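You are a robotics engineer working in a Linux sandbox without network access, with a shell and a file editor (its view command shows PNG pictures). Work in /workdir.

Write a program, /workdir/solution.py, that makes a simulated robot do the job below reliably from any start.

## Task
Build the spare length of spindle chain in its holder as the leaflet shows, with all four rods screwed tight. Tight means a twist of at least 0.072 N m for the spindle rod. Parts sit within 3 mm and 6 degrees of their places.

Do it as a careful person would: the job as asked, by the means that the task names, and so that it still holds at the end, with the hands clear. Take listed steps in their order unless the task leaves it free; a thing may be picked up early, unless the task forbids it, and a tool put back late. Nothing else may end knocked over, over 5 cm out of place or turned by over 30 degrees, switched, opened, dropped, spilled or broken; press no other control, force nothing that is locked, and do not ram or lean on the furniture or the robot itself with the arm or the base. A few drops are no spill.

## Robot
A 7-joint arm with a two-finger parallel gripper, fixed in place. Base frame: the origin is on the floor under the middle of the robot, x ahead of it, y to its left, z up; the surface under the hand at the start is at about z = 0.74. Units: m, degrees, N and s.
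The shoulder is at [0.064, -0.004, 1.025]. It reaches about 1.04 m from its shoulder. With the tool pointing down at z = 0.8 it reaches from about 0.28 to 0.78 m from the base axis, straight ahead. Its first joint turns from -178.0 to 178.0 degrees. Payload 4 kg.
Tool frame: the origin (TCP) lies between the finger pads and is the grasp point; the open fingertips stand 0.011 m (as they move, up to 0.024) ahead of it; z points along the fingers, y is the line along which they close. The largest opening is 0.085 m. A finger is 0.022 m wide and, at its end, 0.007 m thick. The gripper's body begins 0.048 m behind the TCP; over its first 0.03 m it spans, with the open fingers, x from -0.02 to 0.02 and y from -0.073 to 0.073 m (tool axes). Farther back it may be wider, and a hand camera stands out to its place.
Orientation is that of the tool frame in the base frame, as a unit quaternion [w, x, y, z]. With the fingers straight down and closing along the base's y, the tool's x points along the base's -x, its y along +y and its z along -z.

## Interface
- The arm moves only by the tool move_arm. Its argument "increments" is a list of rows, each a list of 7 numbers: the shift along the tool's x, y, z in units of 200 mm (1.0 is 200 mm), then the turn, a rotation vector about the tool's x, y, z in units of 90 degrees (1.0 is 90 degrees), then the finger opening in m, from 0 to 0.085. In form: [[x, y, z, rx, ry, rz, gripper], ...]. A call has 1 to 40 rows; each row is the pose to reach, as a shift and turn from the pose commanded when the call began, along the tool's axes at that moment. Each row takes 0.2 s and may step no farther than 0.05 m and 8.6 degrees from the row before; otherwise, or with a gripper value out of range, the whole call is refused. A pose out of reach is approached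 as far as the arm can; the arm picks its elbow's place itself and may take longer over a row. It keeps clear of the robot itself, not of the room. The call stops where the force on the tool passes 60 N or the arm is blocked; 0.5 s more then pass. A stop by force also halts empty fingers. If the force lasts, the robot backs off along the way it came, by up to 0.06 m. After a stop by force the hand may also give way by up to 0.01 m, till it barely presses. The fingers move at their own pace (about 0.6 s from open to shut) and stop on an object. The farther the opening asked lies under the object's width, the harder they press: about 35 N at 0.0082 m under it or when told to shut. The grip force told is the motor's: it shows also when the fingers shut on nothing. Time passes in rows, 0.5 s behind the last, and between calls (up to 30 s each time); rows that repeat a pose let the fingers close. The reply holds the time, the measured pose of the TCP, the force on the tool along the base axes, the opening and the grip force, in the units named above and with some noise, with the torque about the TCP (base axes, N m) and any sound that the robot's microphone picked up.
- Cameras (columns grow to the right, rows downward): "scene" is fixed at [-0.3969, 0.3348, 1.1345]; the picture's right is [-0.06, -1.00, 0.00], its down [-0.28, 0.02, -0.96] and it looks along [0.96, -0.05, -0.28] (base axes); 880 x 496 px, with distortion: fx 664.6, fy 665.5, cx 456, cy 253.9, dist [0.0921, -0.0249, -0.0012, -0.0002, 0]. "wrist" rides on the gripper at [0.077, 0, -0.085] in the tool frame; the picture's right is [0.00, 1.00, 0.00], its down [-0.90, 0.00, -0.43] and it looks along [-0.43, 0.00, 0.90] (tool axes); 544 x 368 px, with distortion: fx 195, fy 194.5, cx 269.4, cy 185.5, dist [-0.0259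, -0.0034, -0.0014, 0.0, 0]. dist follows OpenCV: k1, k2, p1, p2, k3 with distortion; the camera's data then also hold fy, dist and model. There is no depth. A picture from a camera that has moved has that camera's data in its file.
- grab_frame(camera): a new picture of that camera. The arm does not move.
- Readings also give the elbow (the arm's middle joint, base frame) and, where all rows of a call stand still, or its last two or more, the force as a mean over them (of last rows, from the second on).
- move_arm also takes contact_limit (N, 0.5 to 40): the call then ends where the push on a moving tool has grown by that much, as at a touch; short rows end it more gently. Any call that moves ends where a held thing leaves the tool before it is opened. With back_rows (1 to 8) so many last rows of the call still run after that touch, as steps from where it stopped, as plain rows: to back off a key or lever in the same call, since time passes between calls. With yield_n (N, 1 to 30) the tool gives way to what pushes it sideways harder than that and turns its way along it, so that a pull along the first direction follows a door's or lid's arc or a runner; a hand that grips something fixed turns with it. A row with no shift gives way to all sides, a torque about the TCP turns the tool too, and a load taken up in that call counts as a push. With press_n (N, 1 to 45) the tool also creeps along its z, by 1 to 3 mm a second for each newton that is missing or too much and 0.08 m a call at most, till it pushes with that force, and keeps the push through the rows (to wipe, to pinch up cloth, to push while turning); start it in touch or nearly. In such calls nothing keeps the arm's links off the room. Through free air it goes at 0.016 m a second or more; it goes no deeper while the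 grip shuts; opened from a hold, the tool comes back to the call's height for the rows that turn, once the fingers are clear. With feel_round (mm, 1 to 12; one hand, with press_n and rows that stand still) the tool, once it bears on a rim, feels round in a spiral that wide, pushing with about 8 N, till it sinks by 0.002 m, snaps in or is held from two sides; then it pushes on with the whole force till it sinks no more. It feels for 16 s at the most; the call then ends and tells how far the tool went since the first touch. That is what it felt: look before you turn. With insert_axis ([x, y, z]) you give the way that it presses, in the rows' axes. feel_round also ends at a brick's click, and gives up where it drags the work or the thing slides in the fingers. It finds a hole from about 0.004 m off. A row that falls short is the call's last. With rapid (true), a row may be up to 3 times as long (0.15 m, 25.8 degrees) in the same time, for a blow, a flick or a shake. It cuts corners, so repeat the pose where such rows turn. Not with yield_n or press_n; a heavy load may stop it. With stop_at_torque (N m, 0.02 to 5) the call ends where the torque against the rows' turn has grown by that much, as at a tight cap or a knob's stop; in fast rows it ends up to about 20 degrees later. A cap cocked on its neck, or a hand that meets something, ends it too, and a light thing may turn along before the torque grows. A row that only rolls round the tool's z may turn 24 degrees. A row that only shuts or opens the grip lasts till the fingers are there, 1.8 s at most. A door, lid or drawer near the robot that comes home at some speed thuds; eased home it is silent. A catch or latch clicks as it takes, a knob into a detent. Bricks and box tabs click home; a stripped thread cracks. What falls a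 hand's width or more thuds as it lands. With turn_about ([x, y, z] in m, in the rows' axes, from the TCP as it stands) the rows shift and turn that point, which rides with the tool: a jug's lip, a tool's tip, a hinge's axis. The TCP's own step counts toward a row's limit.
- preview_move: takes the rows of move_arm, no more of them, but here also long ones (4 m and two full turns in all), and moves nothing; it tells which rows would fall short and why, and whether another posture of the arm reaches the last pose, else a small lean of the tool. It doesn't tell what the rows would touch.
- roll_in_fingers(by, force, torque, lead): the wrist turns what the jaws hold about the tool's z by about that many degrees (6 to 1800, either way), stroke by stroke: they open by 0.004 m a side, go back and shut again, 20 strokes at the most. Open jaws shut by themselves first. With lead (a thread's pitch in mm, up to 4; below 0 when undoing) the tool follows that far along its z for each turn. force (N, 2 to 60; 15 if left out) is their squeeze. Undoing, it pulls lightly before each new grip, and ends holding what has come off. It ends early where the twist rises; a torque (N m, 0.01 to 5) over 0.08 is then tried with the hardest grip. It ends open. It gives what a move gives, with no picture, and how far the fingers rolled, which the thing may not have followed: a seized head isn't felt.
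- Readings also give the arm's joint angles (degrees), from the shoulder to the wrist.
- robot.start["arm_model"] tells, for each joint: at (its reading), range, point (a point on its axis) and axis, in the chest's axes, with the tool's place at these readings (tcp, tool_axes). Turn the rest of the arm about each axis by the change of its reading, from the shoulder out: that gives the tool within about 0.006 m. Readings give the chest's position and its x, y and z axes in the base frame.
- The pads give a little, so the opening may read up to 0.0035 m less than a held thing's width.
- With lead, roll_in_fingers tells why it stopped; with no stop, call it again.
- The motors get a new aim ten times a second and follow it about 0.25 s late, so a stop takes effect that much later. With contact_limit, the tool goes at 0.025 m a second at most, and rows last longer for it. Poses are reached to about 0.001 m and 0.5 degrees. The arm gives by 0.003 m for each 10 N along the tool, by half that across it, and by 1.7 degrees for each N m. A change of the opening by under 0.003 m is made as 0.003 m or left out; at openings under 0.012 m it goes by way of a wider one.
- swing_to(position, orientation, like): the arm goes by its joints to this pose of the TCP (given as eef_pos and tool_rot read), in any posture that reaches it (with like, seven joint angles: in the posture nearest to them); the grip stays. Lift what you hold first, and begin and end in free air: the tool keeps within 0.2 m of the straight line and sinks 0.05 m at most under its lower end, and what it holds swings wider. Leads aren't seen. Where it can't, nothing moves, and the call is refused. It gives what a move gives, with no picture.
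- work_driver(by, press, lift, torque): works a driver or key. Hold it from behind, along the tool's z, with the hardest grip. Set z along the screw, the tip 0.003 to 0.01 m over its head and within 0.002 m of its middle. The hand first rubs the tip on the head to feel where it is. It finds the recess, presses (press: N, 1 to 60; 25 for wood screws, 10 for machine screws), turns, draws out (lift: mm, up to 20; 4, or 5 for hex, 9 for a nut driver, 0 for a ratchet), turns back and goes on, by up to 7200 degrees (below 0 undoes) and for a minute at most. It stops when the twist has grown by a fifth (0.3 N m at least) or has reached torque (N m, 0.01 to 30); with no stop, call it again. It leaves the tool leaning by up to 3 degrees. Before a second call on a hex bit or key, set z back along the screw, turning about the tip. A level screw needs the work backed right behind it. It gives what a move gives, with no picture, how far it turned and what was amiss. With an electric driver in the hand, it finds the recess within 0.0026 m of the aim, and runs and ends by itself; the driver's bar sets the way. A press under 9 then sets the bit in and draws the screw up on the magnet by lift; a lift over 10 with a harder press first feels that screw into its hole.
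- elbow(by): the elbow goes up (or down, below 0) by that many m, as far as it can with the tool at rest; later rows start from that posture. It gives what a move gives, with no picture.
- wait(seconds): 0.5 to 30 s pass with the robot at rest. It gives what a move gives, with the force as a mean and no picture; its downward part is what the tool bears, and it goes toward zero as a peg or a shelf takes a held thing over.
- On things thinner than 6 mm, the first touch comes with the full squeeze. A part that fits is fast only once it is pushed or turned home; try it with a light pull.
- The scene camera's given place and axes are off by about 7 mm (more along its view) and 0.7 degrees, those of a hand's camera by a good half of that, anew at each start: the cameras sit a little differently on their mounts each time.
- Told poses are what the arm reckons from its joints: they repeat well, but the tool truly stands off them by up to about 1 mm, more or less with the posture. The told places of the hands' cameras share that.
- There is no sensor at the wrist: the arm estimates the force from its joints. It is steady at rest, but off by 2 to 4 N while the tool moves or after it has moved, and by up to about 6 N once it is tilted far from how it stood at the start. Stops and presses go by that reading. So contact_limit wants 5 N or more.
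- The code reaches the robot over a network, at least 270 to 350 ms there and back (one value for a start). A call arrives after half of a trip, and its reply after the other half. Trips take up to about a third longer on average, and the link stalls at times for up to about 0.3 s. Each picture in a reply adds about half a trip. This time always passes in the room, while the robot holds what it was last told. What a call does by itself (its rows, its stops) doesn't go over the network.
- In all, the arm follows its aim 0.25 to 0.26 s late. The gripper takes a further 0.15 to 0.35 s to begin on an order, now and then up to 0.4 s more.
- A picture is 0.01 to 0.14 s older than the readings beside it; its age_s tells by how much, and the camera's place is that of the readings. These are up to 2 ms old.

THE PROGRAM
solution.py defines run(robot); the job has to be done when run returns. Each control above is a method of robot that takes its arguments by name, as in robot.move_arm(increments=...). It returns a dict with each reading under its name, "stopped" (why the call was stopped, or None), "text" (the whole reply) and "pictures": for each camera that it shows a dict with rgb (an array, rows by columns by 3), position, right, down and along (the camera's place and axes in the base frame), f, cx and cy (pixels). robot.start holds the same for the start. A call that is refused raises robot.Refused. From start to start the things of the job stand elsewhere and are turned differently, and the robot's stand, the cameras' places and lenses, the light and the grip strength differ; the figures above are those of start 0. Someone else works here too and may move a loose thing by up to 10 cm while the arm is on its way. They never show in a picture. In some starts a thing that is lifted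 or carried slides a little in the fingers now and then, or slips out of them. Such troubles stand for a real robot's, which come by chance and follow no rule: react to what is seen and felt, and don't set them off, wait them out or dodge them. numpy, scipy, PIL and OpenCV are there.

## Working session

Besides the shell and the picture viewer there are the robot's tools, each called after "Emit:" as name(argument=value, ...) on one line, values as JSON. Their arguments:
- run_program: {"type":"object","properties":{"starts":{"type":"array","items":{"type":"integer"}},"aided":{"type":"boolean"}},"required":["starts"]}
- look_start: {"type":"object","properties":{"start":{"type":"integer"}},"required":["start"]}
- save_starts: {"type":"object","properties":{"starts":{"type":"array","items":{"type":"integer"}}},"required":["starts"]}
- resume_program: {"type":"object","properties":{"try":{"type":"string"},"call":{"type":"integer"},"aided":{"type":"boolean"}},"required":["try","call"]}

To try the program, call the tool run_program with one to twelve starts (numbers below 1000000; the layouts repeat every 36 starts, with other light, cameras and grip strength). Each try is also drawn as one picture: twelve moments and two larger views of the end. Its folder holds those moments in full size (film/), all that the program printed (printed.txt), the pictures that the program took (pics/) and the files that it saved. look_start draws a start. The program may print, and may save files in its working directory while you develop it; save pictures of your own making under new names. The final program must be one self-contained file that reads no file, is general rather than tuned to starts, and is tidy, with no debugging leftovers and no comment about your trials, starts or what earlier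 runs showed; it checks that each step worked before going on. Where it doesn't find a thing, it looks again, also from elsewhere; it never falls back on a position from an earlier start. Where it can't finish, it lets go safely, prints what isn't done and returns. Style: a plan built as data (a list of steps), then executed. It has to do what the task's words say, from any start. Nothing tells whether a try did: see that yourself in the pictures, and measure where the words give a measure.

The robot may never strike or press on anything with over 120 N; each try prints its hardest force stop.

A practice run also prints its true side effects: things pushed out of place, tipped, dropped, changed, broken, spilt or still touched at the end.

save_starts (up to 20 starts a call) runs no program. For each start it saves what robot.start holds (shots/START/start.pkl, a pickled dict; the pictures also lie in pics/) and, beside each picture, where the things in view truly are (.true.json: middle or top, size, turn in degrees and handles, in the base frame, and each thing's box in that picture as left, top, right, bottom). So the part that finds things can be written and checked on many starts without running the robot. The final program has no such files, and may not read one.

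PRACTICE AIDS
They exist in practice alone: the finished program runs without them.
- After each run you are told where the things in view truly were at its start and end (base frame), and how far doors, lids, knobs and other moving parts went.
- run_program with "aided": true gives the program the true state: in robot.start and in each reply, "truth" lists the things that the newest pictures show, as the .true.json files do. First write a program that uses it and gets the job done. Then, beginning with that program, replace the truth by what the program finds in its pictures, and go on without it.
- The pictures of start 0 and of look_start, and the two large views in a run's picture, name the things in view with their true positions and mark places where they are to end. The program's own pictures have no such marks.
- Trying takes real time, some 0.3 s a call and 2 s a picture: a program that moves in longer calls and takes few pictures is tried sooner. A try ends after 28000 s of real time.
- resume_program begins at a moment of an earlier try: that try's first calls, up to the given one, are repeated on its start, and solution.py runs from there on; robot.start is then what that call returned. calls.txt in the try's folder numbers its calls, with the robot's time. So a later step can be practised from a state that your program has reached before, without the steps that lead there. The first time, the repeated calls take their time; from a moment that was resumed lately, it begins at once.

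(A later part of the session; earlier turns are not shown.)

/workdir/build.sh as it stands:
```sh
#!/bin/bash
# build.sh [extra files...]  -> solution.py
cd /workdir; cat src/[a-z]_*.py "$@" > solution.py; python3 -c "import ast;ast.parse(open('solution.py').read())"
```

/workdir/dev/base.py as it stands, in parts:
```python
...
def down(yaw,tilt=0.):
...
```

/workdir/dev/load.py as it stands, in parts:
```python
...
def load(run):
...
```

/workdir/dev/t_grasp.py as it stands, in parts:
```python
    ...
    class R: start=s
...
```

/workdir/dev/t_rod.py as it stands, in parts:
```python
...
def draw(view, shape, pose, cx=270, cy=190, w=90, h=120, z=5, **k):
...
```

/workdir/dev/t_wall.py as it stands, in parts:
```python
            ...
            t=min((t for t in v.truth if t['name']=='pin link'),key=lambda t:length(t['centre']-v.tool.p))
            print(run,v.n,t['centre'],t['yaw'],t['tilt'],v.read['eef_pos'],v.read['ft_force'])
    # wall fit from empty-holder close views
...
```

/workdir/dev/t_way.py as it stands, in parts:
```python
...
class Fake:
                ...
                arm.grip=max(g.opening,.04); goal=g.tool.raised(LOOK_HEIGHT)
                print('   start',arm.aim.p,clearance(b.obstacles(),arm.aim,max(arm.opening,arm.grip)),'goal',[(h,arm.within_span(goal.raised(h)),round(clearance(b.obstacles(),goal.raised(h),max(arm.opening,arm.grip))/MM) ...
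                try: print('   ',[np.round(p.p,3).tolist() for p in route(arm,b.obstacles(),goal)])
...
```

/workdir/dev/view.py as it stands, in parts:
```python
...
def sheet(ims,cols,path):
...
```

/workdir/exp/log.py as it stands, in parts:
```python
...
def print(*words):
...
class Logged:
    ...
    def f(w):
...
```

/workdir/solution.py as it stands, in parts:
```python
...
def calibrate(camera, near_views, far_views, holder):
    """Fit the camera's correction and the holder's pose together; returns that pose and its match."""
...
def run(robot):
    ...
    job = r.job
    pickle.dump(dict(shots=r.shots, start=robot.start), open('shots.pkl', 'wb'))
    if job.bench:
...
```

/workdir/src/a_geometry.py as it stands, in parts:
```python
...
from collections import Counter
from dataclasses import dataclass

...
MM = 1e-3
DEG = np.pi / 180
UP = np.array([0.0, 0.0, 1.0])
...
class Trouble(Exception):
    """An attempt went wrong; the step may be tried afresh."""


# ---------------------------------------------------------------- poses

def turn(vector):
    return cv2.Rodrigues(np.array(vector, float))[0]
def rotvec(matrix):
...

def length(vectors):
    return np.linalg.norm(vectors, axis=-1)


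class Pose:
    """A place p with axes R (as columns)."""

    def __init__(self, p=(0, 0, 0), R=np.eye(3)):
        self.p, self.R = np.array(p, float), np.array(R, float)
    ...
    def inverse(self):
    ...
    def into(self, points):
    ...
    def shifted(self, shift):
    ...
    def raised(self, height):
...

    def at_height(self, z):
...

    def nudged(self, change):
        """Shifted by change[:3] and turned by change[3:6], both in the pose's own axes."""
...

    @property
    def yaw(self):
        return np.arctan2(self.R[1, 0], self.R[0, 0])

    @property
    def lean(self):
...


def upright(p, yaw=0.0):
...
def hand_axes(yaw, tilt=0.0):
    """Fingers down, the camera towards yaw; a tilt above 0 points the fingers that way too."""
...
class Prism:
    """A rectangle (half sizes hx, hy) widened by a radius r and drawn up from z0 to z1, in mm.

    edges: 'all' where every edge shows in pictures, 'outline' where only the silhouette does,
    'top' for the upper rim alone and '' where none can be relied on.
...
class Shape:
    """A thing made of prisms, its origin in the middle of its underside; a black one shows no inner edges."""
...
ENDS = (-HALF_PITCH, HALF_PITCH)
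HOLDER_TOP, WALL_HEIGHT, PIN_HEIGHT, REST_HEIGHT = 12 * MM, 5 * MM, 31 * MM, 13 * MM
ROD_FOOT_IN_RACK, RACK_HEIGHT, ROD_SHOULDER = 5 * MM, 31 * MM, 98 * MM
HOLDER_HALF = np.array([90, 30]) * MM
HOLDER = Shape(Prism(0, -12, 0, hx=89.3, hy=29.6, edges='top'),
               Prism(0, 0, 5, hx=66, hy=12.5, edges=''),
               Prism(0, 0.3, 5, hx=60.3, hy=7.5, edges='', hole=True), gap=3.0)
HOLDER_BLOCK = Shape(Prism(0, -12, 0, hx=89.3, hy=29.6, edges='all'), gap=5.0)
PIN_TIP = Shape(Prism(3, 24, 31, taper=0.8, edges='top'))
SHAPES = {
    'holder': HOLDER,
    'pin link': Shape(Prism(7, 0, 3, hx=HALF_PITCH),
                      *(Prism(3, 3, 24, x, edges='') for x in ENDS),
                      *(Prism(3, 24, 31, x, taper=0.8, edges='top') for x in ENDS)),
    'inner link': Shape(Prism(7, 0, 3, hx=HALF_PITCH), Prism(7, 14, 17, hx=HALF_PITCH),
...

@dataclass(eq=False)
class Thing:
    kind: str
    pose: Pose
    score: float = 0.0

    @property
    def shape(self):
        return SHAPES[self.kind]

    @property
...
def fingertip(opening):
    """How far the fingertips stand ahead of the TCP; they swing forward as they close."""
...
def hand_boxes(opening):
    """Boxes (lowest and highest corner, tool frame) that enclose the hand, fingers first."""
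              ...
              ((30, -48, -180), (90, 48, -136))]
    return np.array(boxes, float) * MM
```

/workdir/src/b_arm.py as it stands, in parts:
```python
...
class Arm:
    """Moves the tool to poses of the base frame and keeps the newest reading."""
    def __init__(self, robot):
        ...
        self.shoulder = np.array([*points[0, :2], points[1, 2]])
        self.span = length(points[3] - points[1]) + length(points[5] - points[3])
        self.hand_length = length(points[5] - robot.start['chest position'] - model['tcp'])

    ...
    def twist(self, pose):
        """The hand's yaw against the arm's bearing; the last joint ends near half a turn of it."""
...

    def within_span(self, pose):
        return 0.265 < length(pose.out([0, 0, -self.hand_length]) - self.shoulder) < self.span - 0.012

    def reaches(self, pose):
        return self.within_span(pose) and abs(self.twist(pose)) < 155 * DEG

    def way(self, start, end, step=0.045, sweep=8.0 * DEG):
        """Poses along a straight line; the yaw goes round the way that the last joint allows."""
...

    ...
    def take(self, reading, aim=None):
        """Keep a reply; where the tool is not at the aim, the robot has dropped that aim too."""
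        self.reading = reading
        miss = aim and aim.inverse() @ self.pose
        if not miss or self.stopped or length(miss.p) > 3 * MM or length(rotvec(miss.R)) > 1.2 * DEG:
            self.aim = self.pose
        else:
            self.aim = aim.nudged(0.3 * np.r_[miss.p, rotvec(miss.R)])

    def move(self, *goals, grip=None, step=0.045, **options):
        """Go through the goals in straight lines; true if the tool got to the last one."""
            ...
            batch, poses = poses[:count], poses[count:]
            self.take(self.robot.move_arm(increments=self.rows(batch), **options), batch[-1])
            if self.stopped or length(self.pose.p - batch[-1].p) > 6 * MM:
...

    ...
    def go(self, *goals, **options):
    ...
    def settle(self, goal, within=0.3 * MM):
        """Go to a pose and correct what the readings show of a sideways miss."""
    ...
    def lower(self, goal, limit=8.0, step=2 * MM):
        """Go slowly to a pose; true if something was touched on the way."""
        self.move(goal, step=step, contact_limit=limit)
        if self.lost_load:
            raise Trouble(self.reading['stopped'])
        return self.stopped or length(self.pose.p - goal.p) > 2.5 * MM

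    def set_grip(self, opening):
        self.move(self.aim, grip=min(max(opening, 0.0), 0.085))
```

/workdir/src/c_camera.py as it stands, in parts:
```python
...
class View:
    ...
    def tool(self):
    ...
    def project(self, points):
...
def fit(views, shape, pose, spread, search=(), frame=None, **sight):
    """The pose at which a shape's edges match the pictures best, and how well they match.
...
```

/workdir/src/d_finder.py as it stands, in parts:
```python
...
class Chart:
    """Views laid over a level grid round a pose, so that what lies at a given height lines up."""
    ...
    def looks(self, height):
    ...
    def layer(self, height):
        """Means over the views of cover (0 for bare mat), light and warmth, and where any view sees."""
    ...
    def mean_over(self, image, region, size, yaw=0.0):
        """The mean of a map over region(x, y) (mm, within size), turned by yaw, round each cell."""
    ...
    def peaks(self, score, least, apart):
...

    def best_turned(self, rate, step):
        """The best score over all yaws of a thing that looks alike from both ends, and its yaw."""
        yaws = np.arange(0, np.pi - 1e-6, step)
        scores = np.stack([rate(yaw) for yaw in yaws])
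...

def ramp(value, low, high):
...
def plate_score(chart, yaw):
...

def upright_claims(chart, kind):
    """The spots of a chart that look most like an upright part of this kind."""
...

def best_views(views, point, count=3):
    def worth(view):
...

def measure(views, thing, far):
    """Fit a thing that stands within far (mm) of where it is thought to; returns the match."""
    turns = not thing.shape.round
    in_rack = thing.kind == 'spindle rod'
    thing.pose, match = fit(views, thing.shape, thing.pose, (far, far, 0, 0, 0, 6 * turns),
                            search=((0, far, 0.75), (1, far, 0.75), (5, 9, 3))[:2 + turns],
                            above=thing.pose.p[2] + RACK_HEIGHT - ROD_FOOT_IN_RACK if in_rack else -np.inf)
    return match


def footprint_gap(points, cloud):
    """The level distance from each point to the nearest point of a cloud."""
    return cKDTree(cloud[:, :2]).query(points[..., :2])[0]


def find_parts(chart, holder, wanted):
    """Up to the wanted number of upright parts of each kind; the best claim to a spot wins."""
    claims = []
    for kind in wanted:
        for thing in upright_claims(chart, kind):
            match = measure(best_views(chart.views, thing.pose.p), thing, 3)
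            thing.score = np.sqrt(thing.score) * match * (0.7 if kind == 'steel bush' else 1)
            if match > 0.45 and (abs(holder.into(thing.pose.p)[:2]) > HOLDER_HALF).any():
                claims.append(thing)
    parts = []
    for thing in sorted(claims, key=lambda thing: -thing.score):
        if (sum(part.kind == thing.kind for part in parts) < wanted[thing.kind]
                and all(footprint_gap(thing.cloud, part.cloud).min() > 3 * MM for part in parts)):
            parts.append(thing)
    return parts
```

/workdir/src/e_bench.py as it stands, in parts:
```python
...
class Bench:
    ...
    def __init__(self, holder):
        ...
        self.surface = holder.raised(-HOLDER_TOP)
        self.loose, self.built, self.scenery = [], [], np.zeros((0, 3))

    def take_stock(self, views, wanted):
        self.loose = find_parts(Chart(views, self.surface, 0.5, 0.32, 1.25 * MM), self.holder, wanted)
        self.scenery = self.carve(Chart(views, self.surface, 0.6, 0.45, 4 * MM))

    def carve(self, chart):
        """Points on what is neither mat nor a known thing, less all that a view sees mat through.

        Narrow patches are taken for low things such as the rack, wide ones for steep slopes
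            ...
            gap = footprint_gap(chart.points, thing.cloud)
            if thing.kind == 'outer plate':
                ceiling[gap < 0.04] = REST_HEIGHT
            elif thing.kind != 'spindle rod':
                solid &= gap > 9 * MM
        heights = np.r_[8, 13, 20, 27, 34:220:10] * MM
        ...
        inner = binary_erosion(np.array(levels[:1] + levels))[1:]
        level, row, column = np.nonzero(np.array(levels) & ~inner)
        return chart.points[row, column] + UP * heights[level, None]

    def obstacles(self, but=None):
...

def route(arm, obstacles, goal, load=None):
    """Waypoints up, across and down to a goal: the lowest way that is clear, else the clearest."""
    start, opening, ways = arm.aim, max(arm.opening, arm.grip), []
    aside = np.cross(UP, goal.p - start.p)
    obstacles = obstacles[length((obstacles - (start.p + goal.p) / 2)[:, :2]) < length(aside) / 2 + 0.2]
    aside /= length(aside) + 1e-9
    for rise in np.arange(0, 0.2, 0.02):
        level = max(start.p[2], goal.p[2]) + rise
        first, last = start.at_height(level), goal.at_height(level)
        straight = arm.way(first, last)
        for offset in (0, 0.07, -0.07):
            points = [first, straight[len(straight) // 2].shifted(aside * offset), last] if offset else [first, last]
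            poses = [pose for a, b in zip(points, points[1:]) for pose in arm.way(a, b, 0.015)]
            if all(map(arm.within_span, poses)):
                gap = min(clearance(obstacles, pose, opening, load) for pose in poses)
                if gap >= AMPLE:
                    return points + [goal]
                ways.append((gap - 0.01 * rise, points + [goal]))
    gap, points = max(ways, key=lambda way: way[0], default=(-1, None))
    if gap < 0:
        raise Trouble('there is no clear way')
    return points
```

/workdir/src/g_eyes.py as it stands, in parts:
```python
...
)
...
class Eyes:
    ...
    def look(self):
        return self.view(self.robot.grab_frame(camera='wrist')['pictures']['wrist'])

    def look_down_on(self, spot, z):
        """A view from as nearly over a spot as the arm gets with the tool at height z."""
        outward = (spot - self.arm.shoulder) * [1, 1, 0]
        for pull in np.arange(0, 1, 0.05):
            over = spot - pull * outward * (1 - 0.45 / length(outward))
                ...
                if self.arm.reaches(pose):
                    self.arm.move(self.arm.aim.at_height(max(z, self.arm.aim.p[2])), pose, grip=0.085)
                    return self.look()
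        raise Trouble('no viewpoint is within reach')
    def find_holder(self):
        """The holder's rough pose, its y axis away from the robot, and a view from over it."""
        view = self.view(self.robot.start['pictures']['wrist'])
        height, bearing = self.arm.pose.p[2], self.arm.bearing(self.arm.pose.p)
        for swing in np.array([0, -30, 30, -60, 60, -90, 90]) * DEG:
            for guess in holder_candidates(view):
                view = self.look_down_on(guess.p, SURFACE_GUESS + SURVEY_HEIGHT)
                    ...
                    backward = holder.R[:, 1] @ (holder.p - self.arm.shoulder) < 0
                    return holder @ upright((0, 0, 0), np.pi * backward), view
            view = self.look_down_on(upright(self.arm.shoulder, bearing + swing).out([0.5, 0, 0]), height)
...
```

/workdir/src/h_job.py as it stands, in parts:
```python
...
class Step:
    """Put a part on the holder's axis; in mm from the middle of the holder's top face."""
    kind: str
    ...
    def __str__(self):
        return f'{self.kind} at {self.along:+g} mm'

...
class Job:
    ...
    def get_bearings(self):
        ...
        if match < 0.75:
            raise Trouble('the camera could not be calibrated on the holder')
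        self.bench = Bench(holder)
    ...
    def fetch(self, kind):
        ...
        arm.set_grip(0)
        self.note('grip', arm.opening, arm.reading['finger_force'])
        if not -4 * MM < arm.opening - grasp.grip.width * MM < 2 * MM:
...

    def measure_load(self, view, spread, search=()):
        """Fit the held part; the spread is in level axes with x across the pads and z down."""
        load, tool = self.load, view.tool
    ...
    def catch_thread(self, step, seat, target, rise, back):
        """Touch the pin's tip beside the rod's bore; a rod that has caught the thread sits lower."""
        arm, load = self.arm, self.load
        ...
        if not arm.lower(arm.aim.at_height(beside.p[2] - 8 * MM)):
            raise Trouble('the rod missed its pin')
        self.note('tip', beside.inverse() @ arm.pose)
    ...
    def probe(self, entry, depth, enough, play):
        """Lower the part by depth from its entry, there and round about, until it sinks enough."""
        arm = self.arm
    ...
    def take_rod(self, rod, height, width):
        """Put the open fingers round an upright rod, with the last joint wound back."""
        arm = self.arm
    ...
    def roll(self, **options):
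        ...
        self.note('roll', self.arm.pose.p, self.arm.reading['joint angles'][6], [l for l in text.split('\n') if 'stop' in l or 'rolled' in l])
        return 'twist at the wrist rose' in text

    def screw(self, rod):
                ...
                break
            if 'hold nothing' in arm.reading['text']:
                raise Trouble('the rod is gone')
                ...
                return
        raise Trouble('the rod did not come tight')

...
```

```bash
cd /workdir/dev; cat > t_tip.py <<'E'
from t_rod import *
import re
ims=[]
for run in sys.argv[1:]:
    r=glob.glob(f'runs/{run}')[0]
    d,cam,views,truth=load(r); c,p,R=pickle.load(open(r+'/cal.pkl','rb')); cam.correction=c; holder=Pose(p,R)
    V={}
    for v,s in zip(views,d['shots']): v.load=s['load'] and Thing(s['load'][0],Pose(*s['load'][1:])); V[s['n']]=v
    try: L=open(r+'/log.txt').read().split('\n')
    except: L=open(r+'/printed.txt').read().split('\n')
    links=[]; cur=None
    for l in L:
        w=l.split()
        if 'STEP' in l: kind=' '.join(w[2:4]); along=float(w[5]); hov=None; pr=[]
        elif len(w)>1 and w[1]=='holder' and hov is None: hov=int(w[0])
        elif len(w)>1 and w[1]=='probe': pr.append((round(float(w[2]),1),round(float(w[3]),1)))
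        elif len(w)>1 and w[1]=='confirm':
            m=re.search(r'\[(.*?)\|(.*?)\]',l); off=np.array(m[1].split(),float)
            if kind=='pin link': links.append(off)
            if kind=='outer plate':
                v=V[hov]; H,_=fit([v],HOLDER,holder,(1,1,0,0,0,.3),hiders=[Thing(kind,v.tool@v.load.pose)])
                out=[]
                for e in ENDS:
                    pin=H@Pose([(along+e)*MM,0,0]); q,m_=fit([v],PIN_TIP,pin,(1,1,0,0,0,0),((0,2,.4),(1,2,.4)),hiders=[Thing(kind,v.tool@v.load.pose)])
                    out.append((np.round(pin.into(q.p)[:2]/MM,1).tolist(),round(m_,2)))
                    ims.append(draw(v,PIN_TIP,q,*v.project(q.out([0,0,.031])),24,24,9))
                print(run,along,'link',links[along>0][:2],'tips',out,'ok at',pr[-1],len(pr),'final',off[:2])
    del d,views,V
sheet(ims,8,'pics/a.png')
E
python3 t_tip.py 016_start1 016_start2 016_start6 016_start13 017_start4 017_start7 017_start11 017_start14 017_start16 017_start20
```

```text
016_start1 -35.0 link [0.4 0.2] tips [([-0.1, -1.6], np.float64(0.92)), ([0.3, -1.5], np.float64(0.89))] ok at (-0.8, -1.4) 6 final [-0.7 -1. ]
016_start1 35.0 link [-0.3 -0. ] tips [([0.3, -1.2], np.float64(0.81)), ([0.9, -1.9], np.float64(0.88))] ok at (1.6, 0.0) 2 final [ 0.7 -0.3]
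016_start2 -35.0 link [0.7 0.2] tips [([-0.7, -1.0], np.float64(0.83)), ([0.6, -0.6], np.float64(0.79))] ok at (-1.6, 0.0) 5 final [-0.8  0.4]
016_start2 35.0 link [0.1 0.2] tips [([0.4, -0.7], np.float64(0.92)), ([0.6, -1.0], np.float64(0.67))] ok at (1.6, 0.0) 2 final [ 0.5 -0.3]
016_start6 -35.0 link [-0.   0.2] tips [([0.3, -1.2], np.float64(0.67)), ([0.3, -1.2], np.float64(0.58))] ok at (1.6, 0.0) 2 final [0.3 0.3]
016_start6 35.0 link [-1.2 -0.3] tips [([0.2, -1.5], np.float64(0.86)), ([1.4, -1.6], np.float64(0.86))] ok at (1.6, 0.0) 2 final [0.9 0.3]
016_start13 -35.0 link [-0.2 -0.1] tips [([-0.8, -1.4], np.float64(0.83)), ([-0.1, -1.1], np.float64(0.83))] ok at (-1.6, 0.0) 5 final [-0.1  0.5]
016_start13 35.0 link [-0.7  0.2] tips [([-0.6, -0.8], np.float64(0.83)), ([0.3, -0.5], np.float64(0.67))] ok at (0.0, 0.0) 1 final [-0.3  0.2]
017_start4 -35.0 link [ 0.1 -0.1] tips [([-0.8, -1.1], np.float64(0.62)), ([-0.6, -1.1], np.float64(0.6))] ok at (0.0, 0.0) 1 final [-0.2  0.3]
017_start4 35.0 link [-0.2 -0. ] tips [([-0.6, -0.6], np.float64(0.69)), ([-0.8, -1.2], np.float64(0.49))] ok at (0.0, 0.0) 1 final [0.  0.4]
017_start7 -35.0 link [0.1 0.1] tips [([-1.1, -0.6], np.float64(0.88)), ([-0.3, -0.9], np.float64(0.75))] ok at (0.0, 0.0) 1 final [-0.2 -0. ]
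017_start7 35.0 link [-0.8  0.3] tips [([-0.5, -0.3], np.float64(0.83)), ([0.6, -0.3], np.float64(0.83))] ok at (0.0, 0.0) 1 final [0.3 0.1]
017_start11 -35.0 link [0.4 0.2] tips [([0.1, -1.3], np.float64(0.67)), ([0.3, -0.5], np.float64(0.75))] ok at (-1.6, 0.0) 5 final [-0.3  0.2]
017_start11 35.0 link [0.5 0.5] tips [([0.0, -1.3], np.float64(0.82)), ([-0.5, 1.3], np.float64(0.47))] ok at (-1.6, 0.0) 5 final [-1.2 -0.2]
017_start14 -35.0 link [ 0.3 -0. ] tips [([-0.4, -0.7], np.float64(0.81)), ([0.2, -0.3], np.float64(0.75))] ok at (0.0, 0.0) 1 final [0.6 0. ]
017_start14 35.0 link [-0.  -0.1] tips [([-0.6, -0.1], np.float64(0.56)), ([-0.9, -1.3], np.float64(0.56))] ok at (0.0, 0.0) 1 final [-0.3  0.6]
017_start16 -35.0 link [0.2 0.1] tips [([-0.0, -0.3], np.float64(0.79)), ([0.5, -0.1], np.float64(0.56))] ok at (0.0, 0.0) 1 final [0.3 0.1]
017_start16 35.0 link [-0.8  0.3] tips [([0.5, -1.1], np.float64(0.75)), ([0.5, -1.7], np.float64(0.61))] ok at (0.0, 0.0) 1 final [ 0.3 -0.3]
017_start20 -35.0 link [0.6 0.3] tips [([-0.3, -0.8], np.float64(0.75)), ([0.0, -0.8], np.float64(0.82))] ok at (0.0, 0.0) 1 final [-0.3 -0.5]
017_start20 35.0 link [-0.1  0.2] tips [([0.2, -0.5], np.float64(0.7)), ([0.3, -0.6], np.float64(0.47))] ok at (-0.8, -1.4) 6 final [-0.4 -0.2]
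```

View /workdir/pics/a.png

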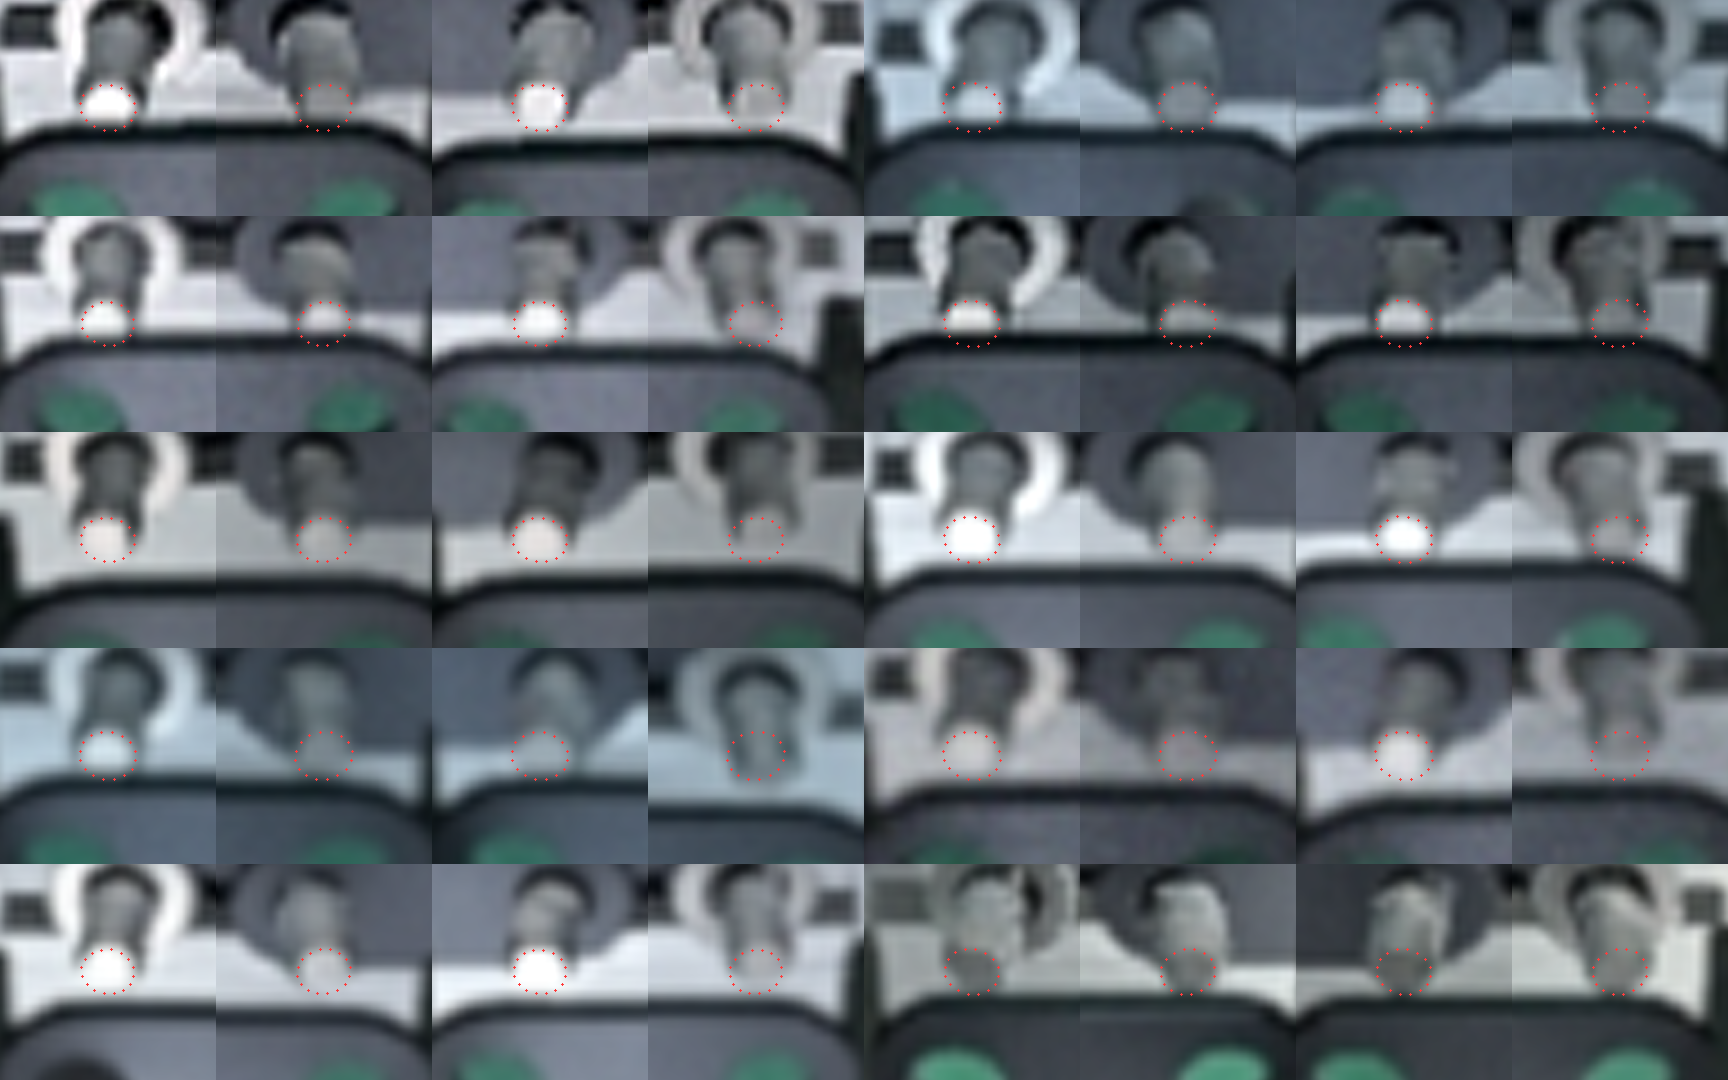

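```bash
cd /workdir
python3 - <<'E'
def sub(path, a, b):
    s=open(path).read(); assert s.count(a)==1,(path,a,s.count(a)); open(path,'w').write(s.replace(a,b))
sub('src/a_geometry.py','''               Prism(0, 0, 5, hx=66, hy=12.5, edges=''),
               Prism(0, 0.3, 5, hx=60.3, hy=7.5, edges='', hole=True), gap=3.0)''','''               Prism(0, 0, 8.5, hx=66, hy=12.5, edges=''),
               Prism(0, 0.3, 5, hx=60.3, hy=7.5, edges='', hole=True),
               Prism(0, 5, 8.5, hx=67, hy=8.5, edges='', hole=True), gap=3.0)''')
sub('src/a_geometry.py','HOLDER_TOP, WALL_HEIGHT, PIN_HEIGHT, REST_HEIGHT = 12 * MM, 5 * MM, 31 * MM, 13 * MM','HOLDER_TOP, PIN_HEIGHT, REST_HEIGHT = 12 * MM, 31 * MM, 13 * MM')
sub('src/a_geometry.py','ROD_FOOT_IN_RACK, RACK_HEIGHT, ROD_SHOULDER = 5 * MM, 31 * MM, 98 * MM','ROD_FOOT_IN_RACK, RACK_HEIGHT = 5 * MM, 31 * MM')
sub('src/b_arm.py','''        self.span = length(points[3] - points[1]) + length(points[5] - points[3])
''','''        self.upper_arm, self.forearm = length(points[3] - points[1]), length(points[5] - points[3])
''')
sub('src/b_arm.py','''    def within_span(self, pose):
        return 0.265 < length(pose.out([0, 0, -self.hand_length]) - self.shoulder) < self.span - 0.012

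    def reaches(self, pose):
        return self.within_span(pose) and abs(self.twist(pose)) < 155 * DEG
''','''    def posture(self, pose):
        """The joint angles in degrees that hold a pose with the elbow straight up."""
        wrist = pose.out([0, 0, -self.hand_length]) - self.shoulder
        upper, fore = self.upper_arm, self.forearm
        elbow = np.arccos(np.clip((wrist @ wrist - upper ** 2 - fore ** 2) / (2 * upper * fore), -1, 1))
        lift = np.arctan2(length(wrist[:2]), wrist[2]) - np.arctan2(fore * np.sin(elbow), upper + fore * np.cos(elbow))
        bearing = np.arctan2(wrist[1], wrist[0])
        hand = turn([0, -lift - elbow, 0]) @ turn(-UP * bearing) @ pose.R
        return np.array([bearing, lift, 0, elbow, -np.arctan2(hand[1, 2], hand[0, 2]),
                         np.arccos(np.clip(hand[2, 2], -1, 1)), np.arctan2(hand[2, 1], hand[2, 0])]) / DEG

    def passes(self, pose):
        """Whether the elbow allows a pose and the wrist stays well bent, so that it cannot flip."""
        _, _, _, elbow, roll, bend, _ = self.posture(pose)
        return 21 < elbow < 141 and abs(roll) < 120 and 10 + abs(roll) / 4 < bend < 110

    def reaches(self, pose):
        return self.passes(pose) and max(abs(self.twist(pose)) / DEG, abs(self.posture(pose)[6])) < 155
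''')
s=open('src/e_bench.py').read().replace('arm.within_span','arm.passes'); open('src/e_bench.py','w').write(s)
E
./build.sh; cd dev; cat > t_conf.py <<'E'
from t_way import *
import re
np.set_printoptions(precision=1,suppress=True,linewidth=200)
def steps(run):
    r=glob.glob(f'runs/{run}')[0]
    d,cam,views,truth=load(r); c,p,R=pickle.load(open(r+'/cal.pkl','rb')); cam.correction=c; holder=Pose(p,R)
    V={}
    for v,s in zip(views,d['shots']): v.load=s['load'] and Thing(s['load'][0],Pose(*s['load'][1:])); v.read=s['read']; V[s['n']]=v
    try: L=open(r+'/log.txt').read().split('\n')
    except: L=open(r+'/printed.txt').read().split('\n')
    ns=[int(l.split()[0]) for l in L if ' confirm ' in l]
    return d,holder,V,[(PLAN[i],V[n]) for i,n in enumerate(ns)]
if __name__=='__main__':
  for run in sys.argv[1:]:
    d,holder,V,S=steps(run); arm=Arm(Fake(d['start']))
    e=np.array([np.r_[arm.posture(v.tool)-v.read['joint angles'],v.read['joint angles'][2]] for v in V.values()]); k=abs(e[:,7])<4
    print(run,'posture err',abs(e[k]).max(0)[:7] if k.any() else '', 'not passing',sum(not arm.passes(v.tool) for v in V.values()))
    built=[]; row=[]
    for i,(step,v) in enumerate(S):
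        H,_=fit([v],HOLDER,holder,(1,1,0,0,0,.3),hiders=built)
        def test(step,hid):
            sh=SHAPES[step.kind]; seat=H@Pose([step.along*MM,0,step.level*MM]); t=not sh.round
            pose,m=fit([v],sh,seat,(1,.5,3,0,2*t,t),hiders=hid+[Thing('holder',H)])
            o=seat.inverse()@pose; return '%.2f(%.1f %.1f %.1f|%.1f)'%(m,*(o.p/MM),rotvec(o.R)[1]/DEG)
        mine=Thing(step.kind,H@Pose([step.along*MM,0,step.level*MM]))
        nxt=[s for s in PLAN[i+1:i+3] if abs(s.along-step.along)<40]
        print('  ',step,test(step,built),' absent:',[(s.kind,test(s,built+[mine])[:4]) for s in nxt])
        built.append(mine)
    del d,V,S
E
python3 t_conf.py 017_start11 017_start20 016_start2
```

```text
017_start11 posture err [1.8 0.2 2.6 0.2 2.6 0.1 1.7] not passing 0
   pin link at -35 mm 0.78(0.5 0.5 0.6|-0.2)  absent: [('inner link', '0.23')]
   pin link at +35 mm 0.70(0.9 0.7 0.5|-0.9)  absent: [('inner link', '0.19')]
   inner link at +0 mm 0.72(0.3 -0.5 0.7|1.1)  absent: []
   steel bush at -52.5 mm 1.00(-0.4 -0.4 1.2|0.0)  absent: [('outer plate', '0.55')]
   steel bush at +52.5 mm 0.54(-0.8 -0.4 1.3|0.0)  absent: [('outer plate', '0.62')]
   outer plate at -35 mm 0.62(-0.2 0.2 -0.4|-1.0)  absent: [('spindle rod', '0.13')]
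   outer plate at +35 mm 0.69(-0.9 0.0 -0.4|0.0)  absent: []
   spindle rod at -52.5 mm 0.86(0.0 -0.1 0.7|0.0)  absent: [('spindle rod', '0.05')]
   spindle rod at -17.5 mm 0.86(0.2 -0.2 0.8|0.0)  absent: [('spindle rod', '0.10')]
   spindle rod at +17.5 mm 0.87(0.1 -0.1 -0.2|0.0)  absent: [('spindle rod', '0.13')]
   spindle rod at +52.5 mm 0.87(0.2 -0.1 0.5|0.0)  absent: []
   spindle collar at -52.5 mm 0.86(0.0 -0.3 1.7|0.0)  absent: [('spindle collar', '0.19')]
   spindle collar at -17.5 mm 0.90(0.2 -0.4 1.5|0.0)  absent: [('spindle collar', '0.21')]
   spindle collar at +17.5 mm 0.90(-0.5 0.5 3.4|0.0)  absent: [('spindle collar', '0.19')]
   spindle collar at +52.5 mm 0.86(0.7 0.2 3.8|0.0)  absent: []
017_start20 posture err [2.6 0.2 3.9 0.2 4.4 0.2 3.9] not passing 0
   pin link at -35 mm 0.77(0.4 0.4 0.1|0.3)  absent: [('inner link', '0.21')]
   pin link at +35 mm 0.78(-0.2 0.3 0.2|0.4)  absent: [('inner link', '0.45')]
   inner link at +0 mm 0.76(0.5 -0.7 3.2|1.0)  absent: []
   steel bush at -52.5 mm 0.96(-0.1 0.4 1.6|0.0)  absent: [('outer plate', '0.67')]
   steel bush at +52.5 mm 0.84(0.6 0.4 0.0|0.0)  absent: [('outer plate', '0.60')]
   outer plate at -35 mm 0.71(0.2 -0.3 -0.0|0.1)  absent: [('spindle rod', '0.11')]
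   outer plate at +35 mm 0.74(-0.6 -0.1 -0.2|0.3)  absent: []
   spindle rod at -52.5 mm 0.85(0.2 -0.0 1.3|0.0)  absent: [('spindle rod', '0.11')]
   spindle rod at -17.5 mm 0.86(0.3 0.1 1.2|0.0)  absent: [('spindle rod', '0.12')]
   spindle rod at +17.5 mm 0.81(0.0 0.1 1.0|0.0)  absent: [('spindle rod', '0.07')]
   spindle rod at +52.5 mm 0.81(0.4 0.4 0.5|0.0)  absent: []
   spindle collar at -52.5 mm 0.95(0.6 0.2 2.2|0.0)  absent: [('spindle collar', '0.25')]
   spindle collar at -17.5 mm 0.93(1.1 0.3 1.8|0.0)  absent: [('spindle collar', '0.22')]
   spindle collar at +17.5 mm 0.96(0.7 0.5 3.5|0.0)  absent: [('spindle collar', '0.19')]
   spindle collar at +52.5 mm 0.97(-0.7 0.7 4.5|0.0)  absent: []
016_start2 posture err [0.1 0.1 0.  0.1 0.4 0.1 0.4] not passing 3
   pin link at -35 mm 0.71(0.7 0.5 0.7|-0.1)  absent: [('inner link', '0.23')]
   pin link at +35 mm 0.83(0.1 0.6 0.7|0.2)  absent: [('inner link', '0.36')]
   inner link at +0 mm 0.81(0.0 -0.2 0.0|-0.6)  absent: []
   steel bush at -52.5 mm 0.97(-0.1 -0.3 0.6|0.0)  absent: [('outer plate', '0.68')]
   steel bush at +52.5 mm 0.51(-0.2 0.2 2.4|0.0)  absent: [('outer plate', '0.63')]
   outer plate at -35 mm 0.69(-0.7 0.3 -0.4|0.1)  absent: [('spindle rod', '0.25')]
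   outer plate at +35 mm 0.76(0.6 0.3 0.7|-0.3)  absent: []
   spindle rod at -52.5 mm 0.84(0.4 -0.1 1.5|0.0)  absent: [('spindle rod', '0.09')]
   spindle rod at -17.5 mm 0.86(0.5 -0.1 1.0|0.0)  absent: [('spindle rod', '0.07')]
   spindle rod at +17.5 mm 0.82(-0.1 0.3 0.4|0.0)  absent: [('spindle rod', '0.15')]
   spindle rod at +52.5 mm 0.83(0.1 0.3 1.2|0.0)  absent: []
   spindle collar at -52.5 mm 0.92(-0.4 -0.2 2.7|0.0)  absent: [('spindle collar', '0.18')]
   spindle collar at -17.5 mm 0.88(1.3 -0.4 4.1|0.0)  absent: [('spindle collar', '0.13')]
   spindle collar at +17.5 mm 0.87(1.2 0.2 4.2|0.0)  absent: [('spindle collar', '0.17')]
   spindle collar at +52.5 mm 0.84(0.8 -0.1 3.7|0.0)  absent: []
```

```bash
cd /workdir; python3 - <<'E'
def sub(path, a, b):
    s=open(path).read(); assert s.count(a)==1,(path,a,s.count(a)); open(path,'w').write(s.replace(a,b))
G='src/a_geometry.py'
sub(G,"PIN_TIP = Shape(Prism(3, 24, 31, taper=0.8, edges='top'))\n","")
sub(G,'''@dataclass(eq=False)
class Thing:
    kind: str
    pose: Pose
    score: float = 0.0

    @property
    def shape(self):
        return SHAPES[self.kind]
''','''def on_its_side(along, height, slope=0.0):
    """A fallen part's pose over the spot where it is gripped: so far along its axis, so high (mm)."""
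    axes = turn([0, (90 + slope) * DEG, 0]) @ turn(UP * np.pi / 2)
    return Pose((UP * height - axes[:, 2] * along) * MM, axes)


FALLEN = {
    'pin link': on_its_side(15.5, 4.8, slope=9.7),
    'inner link': on_its_side(8.5, 7),
    'steel bush': on_its_side(8.5, 6.5),
    'outer plate': Pose(),
    'spindle rod': on_its_side(78, 5.5, slope=1.6),
    'spindle collar': on_its_side(11, 10),
}
EITHER_END_UP = ('inner link', 'steel bush', 'spindle collar')


@dataclass(eq=False)
class Thing:
    """A part at a pose; rest is that pose as seen from base, the level frame on which it rests."""
    kind: str
    pose: Pose
    rest: Pose = Pose()
    score: float = 0.0

    @property
    def shape(self):
        return SHAPES[self.kind]

    @property
    def base(self):
        return self.pose @ self.rest.inverse()

    @property
    def lying(self):
        return self.rest.lean > 45 * DEG

    @property
    def turns(self):
        """Whether a turn about the vertical changes how it looks."""
        return self.lying or not self.shape.round
''')
sub(G,'''def length(vectors):
    return np.linalg.norm(vectors, axis=-1)
''','''def length(vectors):
    return np.linalg.norm(vectors, axis=-1)


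def level(vector):
    """The level direction of a vector."""
    return vector * [1, 1, 0] / (length(vector[:2]) + 1e-12)
''')
sub(G,'''    def nudged(self, change):''','''    def spun(self, angle):
        return Pose(self.p, self.R @ turn(UP * angle))

    def nudged(self, change):''')
sub(G,'''    return np.array(boxes, float) * MM
''','''    return np.array(boxes, float) * MM


def lowest_points(tool, opening):
    """The heights of the lowest corner of the fingers and of the rest of the hand."""
    heights = tool.p[2] + (hand_boxes(opening) * tool.R[2]).min(1).sum(1)
    return heights[:4].min(), heights[4:].min()
''')
A='src/b_arm.py'
sub(A,'''    def way(self, start''','''    def pulled_in(self, pose):
        """The nearest pose towards or away from the base that the arm passes."""
        outward = level(pose.p - self.shoulder)
        moved = (pose.shifted(outward * shift) for shift in sorted(np.arange(-20, 20) / 100, key=abs))
        return next(filter(self.passes, moved), pose)

    def way(self, start''')
sub(A,'''        self.reading = reading
        miss''','''        self.reading = reading
        if 'left the tool' in (reading['stopped'] or ''):
            self.aim = self.pose
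            raise Slip('the part slipped out of the fingers')
        miss''')
sub(A,'''    @property
    def lost_load(self):
        return 'left the tool' in (self.reading['stopped'] or '')

''','')
sub(A,'''        if self.lost_load:
            raise Trouble(self.reading['stopped'])
''','')
sub(A,'''        self.move(self.aim, grip=min(max(opening, 0.0), 0.085))
''','''        self.move(self.aim, grip=min(max(opening, 0.0), 0.085))

    def rise_to(self, z):
        if self.aim.p[2] < z - 5 * MM:
            self.move(self.pulled_in(self.aim.at_height(z)))

    def straighten(self):
        """Bring an arm that has folded some odd way back to its usual posture, high over the bench."""
        joints = self.reading['joint angles']
        if abs(joints[2]) < 55 and abs(joints[4]) < 120 and joints[5] > 0:
            return
        side = upright(self.shoulder, self.bearing(self.aim.p))
        high = Pose(side.out([self.forearm, 0, self.upper_arm - self.hand_length]), hand_axes(side.yaw))
        self.rise_to(high.p[2])
        self.move(high)
        orientation = np.roll(Rotation.from_matrix(high.R).as_quat(), 1)
        self.take(self.robot.swing_to(position=high.p.tolist(), orientation=orientation.tolist(),
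                                      like=self.posture(high).tolist()))
''')
sub(G,'''    """An attempt went wrong; the step may be tried afresh."""
''','''    """An attempt went wrong; the step may be tried afresh."""


class Slip(Trouble):
    """The held part has left the fingers."""
''')
D='src/d_finder.py'
s=open(D).read()
a=s.index('def upright_claims'); b=s.index('def best_views')
s=s[:a]+'''def fallen_score(chart, kind, yaw):
    """How much each cell looks like the base of a fallen part, going by its outline on the mat."""
    cloud = FALLEN[kind].out(SHAPES[kind].cloud)
    cover, _, _, seen = chart.layer(round(cloud[:, 2].mean(), 3))

    def mean(inner, outer):
        def region(x, y):
            gap = footprint_gap(np.stack([x, y], -1) * MM, cloud)
            return (gap >= inner * MM) & (gap <= outer * MM)
        return chart.mean_over(cover, region, length(cloud[:, :2]).max() / MM + 9, yaw)

    return seen * ramp(mean(0, 0.8) - mean(4, 8), 0.15, 0.85)


def claims(chart, kind, fallen):
    """The spots of a chart that look most like an upright or a fallen part of this kind."""
    cover, _, _, seen = chart.layer(3 * MM)
    bare = seen * (1 - cover)
    foot, yaws = np.zeros((2, *cover.shape))
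    if fallen:
        score, yaws = chart.best_turned(lambda yaw: fallen_score(chart, kind, yaw), 10 * DEG, 2 * np.pi)
    elif kind == 'spindle rod':
        foot, score = ROD_FOOT_IN_RACK * (chart.mean_over(bare, band(10, 15), 16) < 0.4), rod_score(chart)
    elif kind == 'spindle collar':
        score = ring_score(chart, 22 * MM, 4.0, 10.0)
    elif kind == 'steel bush':
        score = ring_score(chart, 17 * MM, 3.4, 6.5)
    elif kind == 'outer plate':
        foot += REST_HEIGHT
        score, yaws = chart.best_turned(lambda yaw: plate_score(chart, yaw), 10 * DEG)
    else:
        score, yaws = chart.best_turned(lambda yaw: link_score(chart, kind, yaw), 10 * DEG)
    on_mat = ramp(chart.mean_over(bare, band(0, 70), 70), 0.1, 0.35)
    score = cv2.GaussianBlur((score * on_mat).astype(np.float32), (0, 0), 0.7)
    rest = FALLEN[kind] if fallen else Pose()
    return [Thing(kind, upright(chart.points[at] + UP * foot[at], yaws[at]) @ rest, rest, float(score[at]))
            for at in chart.peaks(score, 0.15, 8 * MM)[:9]]


'''+s[b:]
a=s.index('def measure'); 
s=s[:a]+'''def measure(views, thing, far):
    """Fit a thing that rests within far (mm) of where it is thought to; returns the match."""
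    in_rack = thing.kind == 'spindle rod' and not thing.lying
    thing.pose, match = fit(views, thing.shape, thing.pose, (far, far, 0, 0, 0, 6 * thing.turns),
                            search=((0, far, 0.75), (1, far, 0.75), (5, 9, 3))[:2 + thing.turns], frame=thing.base,
                            above=thing.pose.p[2] + RACK_HEIGHT - ROD_FOOT_IN_RACK if in_rack else -np.inf)
    return match


def footprint_gap(points, cloud):
    """The level distance from each point to the nearest point of a cloud."""
    return cKDTree(cloud[:, :2]).query(points[..., :2])[0]


def find_parts(chart, holder, wanted, upset):
    """Up to the wanted number of parts of each kind, fallen ones too for the kinds in upset."""
    found = []
    for kind in wanted:
        for thing in claims(chart, kind, False) + (claims(chart, kind, True) if kind in upset else []):
            match = measure(best_views(chart.views, thing.base.p), thing, 3)
            thing.score = np.sqrt(thing.score) * match * (0.7 if kind == 'steel bush' else 1)
            if match > 0.45 and (abs(holder.into(thing.base.p)[:2]) > HOLDER_HALF).any():
                found.append(thing)
    parts = []
    for thing in sorted(found, key=lambda thing: -thing.score):
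        if (sum(part.kind == thing.kind for part in parts) < wanted[thing.kind]
                and all(footprint_gap(thing.cloud, part.cloud).min() > 3 * MM for part in parts)):
            parts.append(thing)
    return parts


'''
s=s.replace('''    def best_turned(self, rate, step):
        """The best score over all yaws of a thing that looks alike from both ends, and its yaw."""
        yaws = np.arange(0, np.pi - 1e-6, step)''','''    def best_turned(self, rate, step, period=np.pi):
        """The best score over all yaws of a thing that looks alike after period, and its yaw."""
        yaws = np.arange(0, period - 1e-6, step)''')
open(D,'w').write(s)

B='src/e_bench.py'
s=open(B).read()
s=s.replace('''        self.loose, self.built, self.scenery = [], [], np.zeros((0, 3))

    def take_stock(self, views, wanted):
        self.loose = find_parts(Chart(views, self.surface, 0.5, 0.32, 1.25 * MM), self.holder, wanted)
        self.scenery = self.carve(Chart(views, self.surface, 0.6, 0.45, 4 * MM))

    def carve(self, chart):
''','''        self.loose, self.built, self.upset = [], [], set()
        self.mat = self.scenery = np.zeros((0, 3))

    def take_stock(self, views, wanted):
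        self.loose = find_parts(Chart(views, self.surface, 0.5, 0.32, 1.25 * MM), self.holder, wanted, self.upset)
        self.mat, self.scenery = self.carve(Chart(views, self.surface, 0.6, 0.45, 4 * MM))

    def carve(self, chart):
''')
s=s.replace('''"""Points on what is neither mat nor a known thing, less all that a view sees mat through.
''','''"""Points of open mat, and points on what is neither mat nor a known thing nor seen through.
''')
s=s.replace("            if thing.kind == 'outer plate':\n","            if thing.kind == 'outer plate' and self.perched(thing):\n")
s=s.replace("            elif thing.kind != 'spindle rod':\n","            elif not self.perched(thing):\n")
s=s.replace('''        level, row, column = np.nonzero(np.array(levels) & ~inner)
        return chart.points[row, column] + UP * heights[level, None]
''','''        layer, row, column = np.nonzero(np.array(levels) & ~inner)
        open_mat = binary_erosion(mat, iterations=6)[::4, ::4]
        return chart.points[::4, ::4][open_mat], chart.points[row, column] + UP * heights[layer, None]

    def perched(self, thing):
        return thing.base.p[2] > self.surface.p[2] + 2 * MM

    def free_spots(self):
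        """Spots of open mat, the roomiest near the holder first."""
        room = np.minimum(footprint_gap(self.mat, self.obstacles()), 0.07)
        return self.mat[np.argsort(0.1 * length(self.mat - self.holder.p) - room)]
''')
a=s.index('def route')
s=s[:a]+'''def route(arm, obstacles, goal, load=None):
    """Waypoints up, across and down to a goal: the lowest way that is clear, else the clearest."""
    start, opening, ways = arm.aim, max(arm.opening, arm.grip), []
    obstacles = obstacles[length((obstacles - (start.p + goal.p) / 2)[:, :2]) < length(goal.p - start.p) / 2 + 0.3]
    aside = np.cross(UP, level(goal.p - start.p))

    def poses_along(*points):
        return [pose for a, b in zip(points, points[1:]) for pose in arm.way(a, b, 0.015)]

    def room(poses):
        return min(clearance(obstacles, pose, opening, load) for pose in poses)

    def leg_room(end, top):
        """A leg may come as near to things as its lower end already is."""
        return room(poses_along(end, top)) + AMPLE + 1 * MM - room([end])

    for rise in np.arange(0, 0.2, 0.02):
        first, last = (arm.pulled_in(end.at_height(max(start.p[2], goal.p[2]) + rise)) for end in (start, goal))
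        legs, straight = min(leg_room(start, first), leg_room(goal, last)), arm.way(first, last)
        for offset in (0, 0.07, -0.07):
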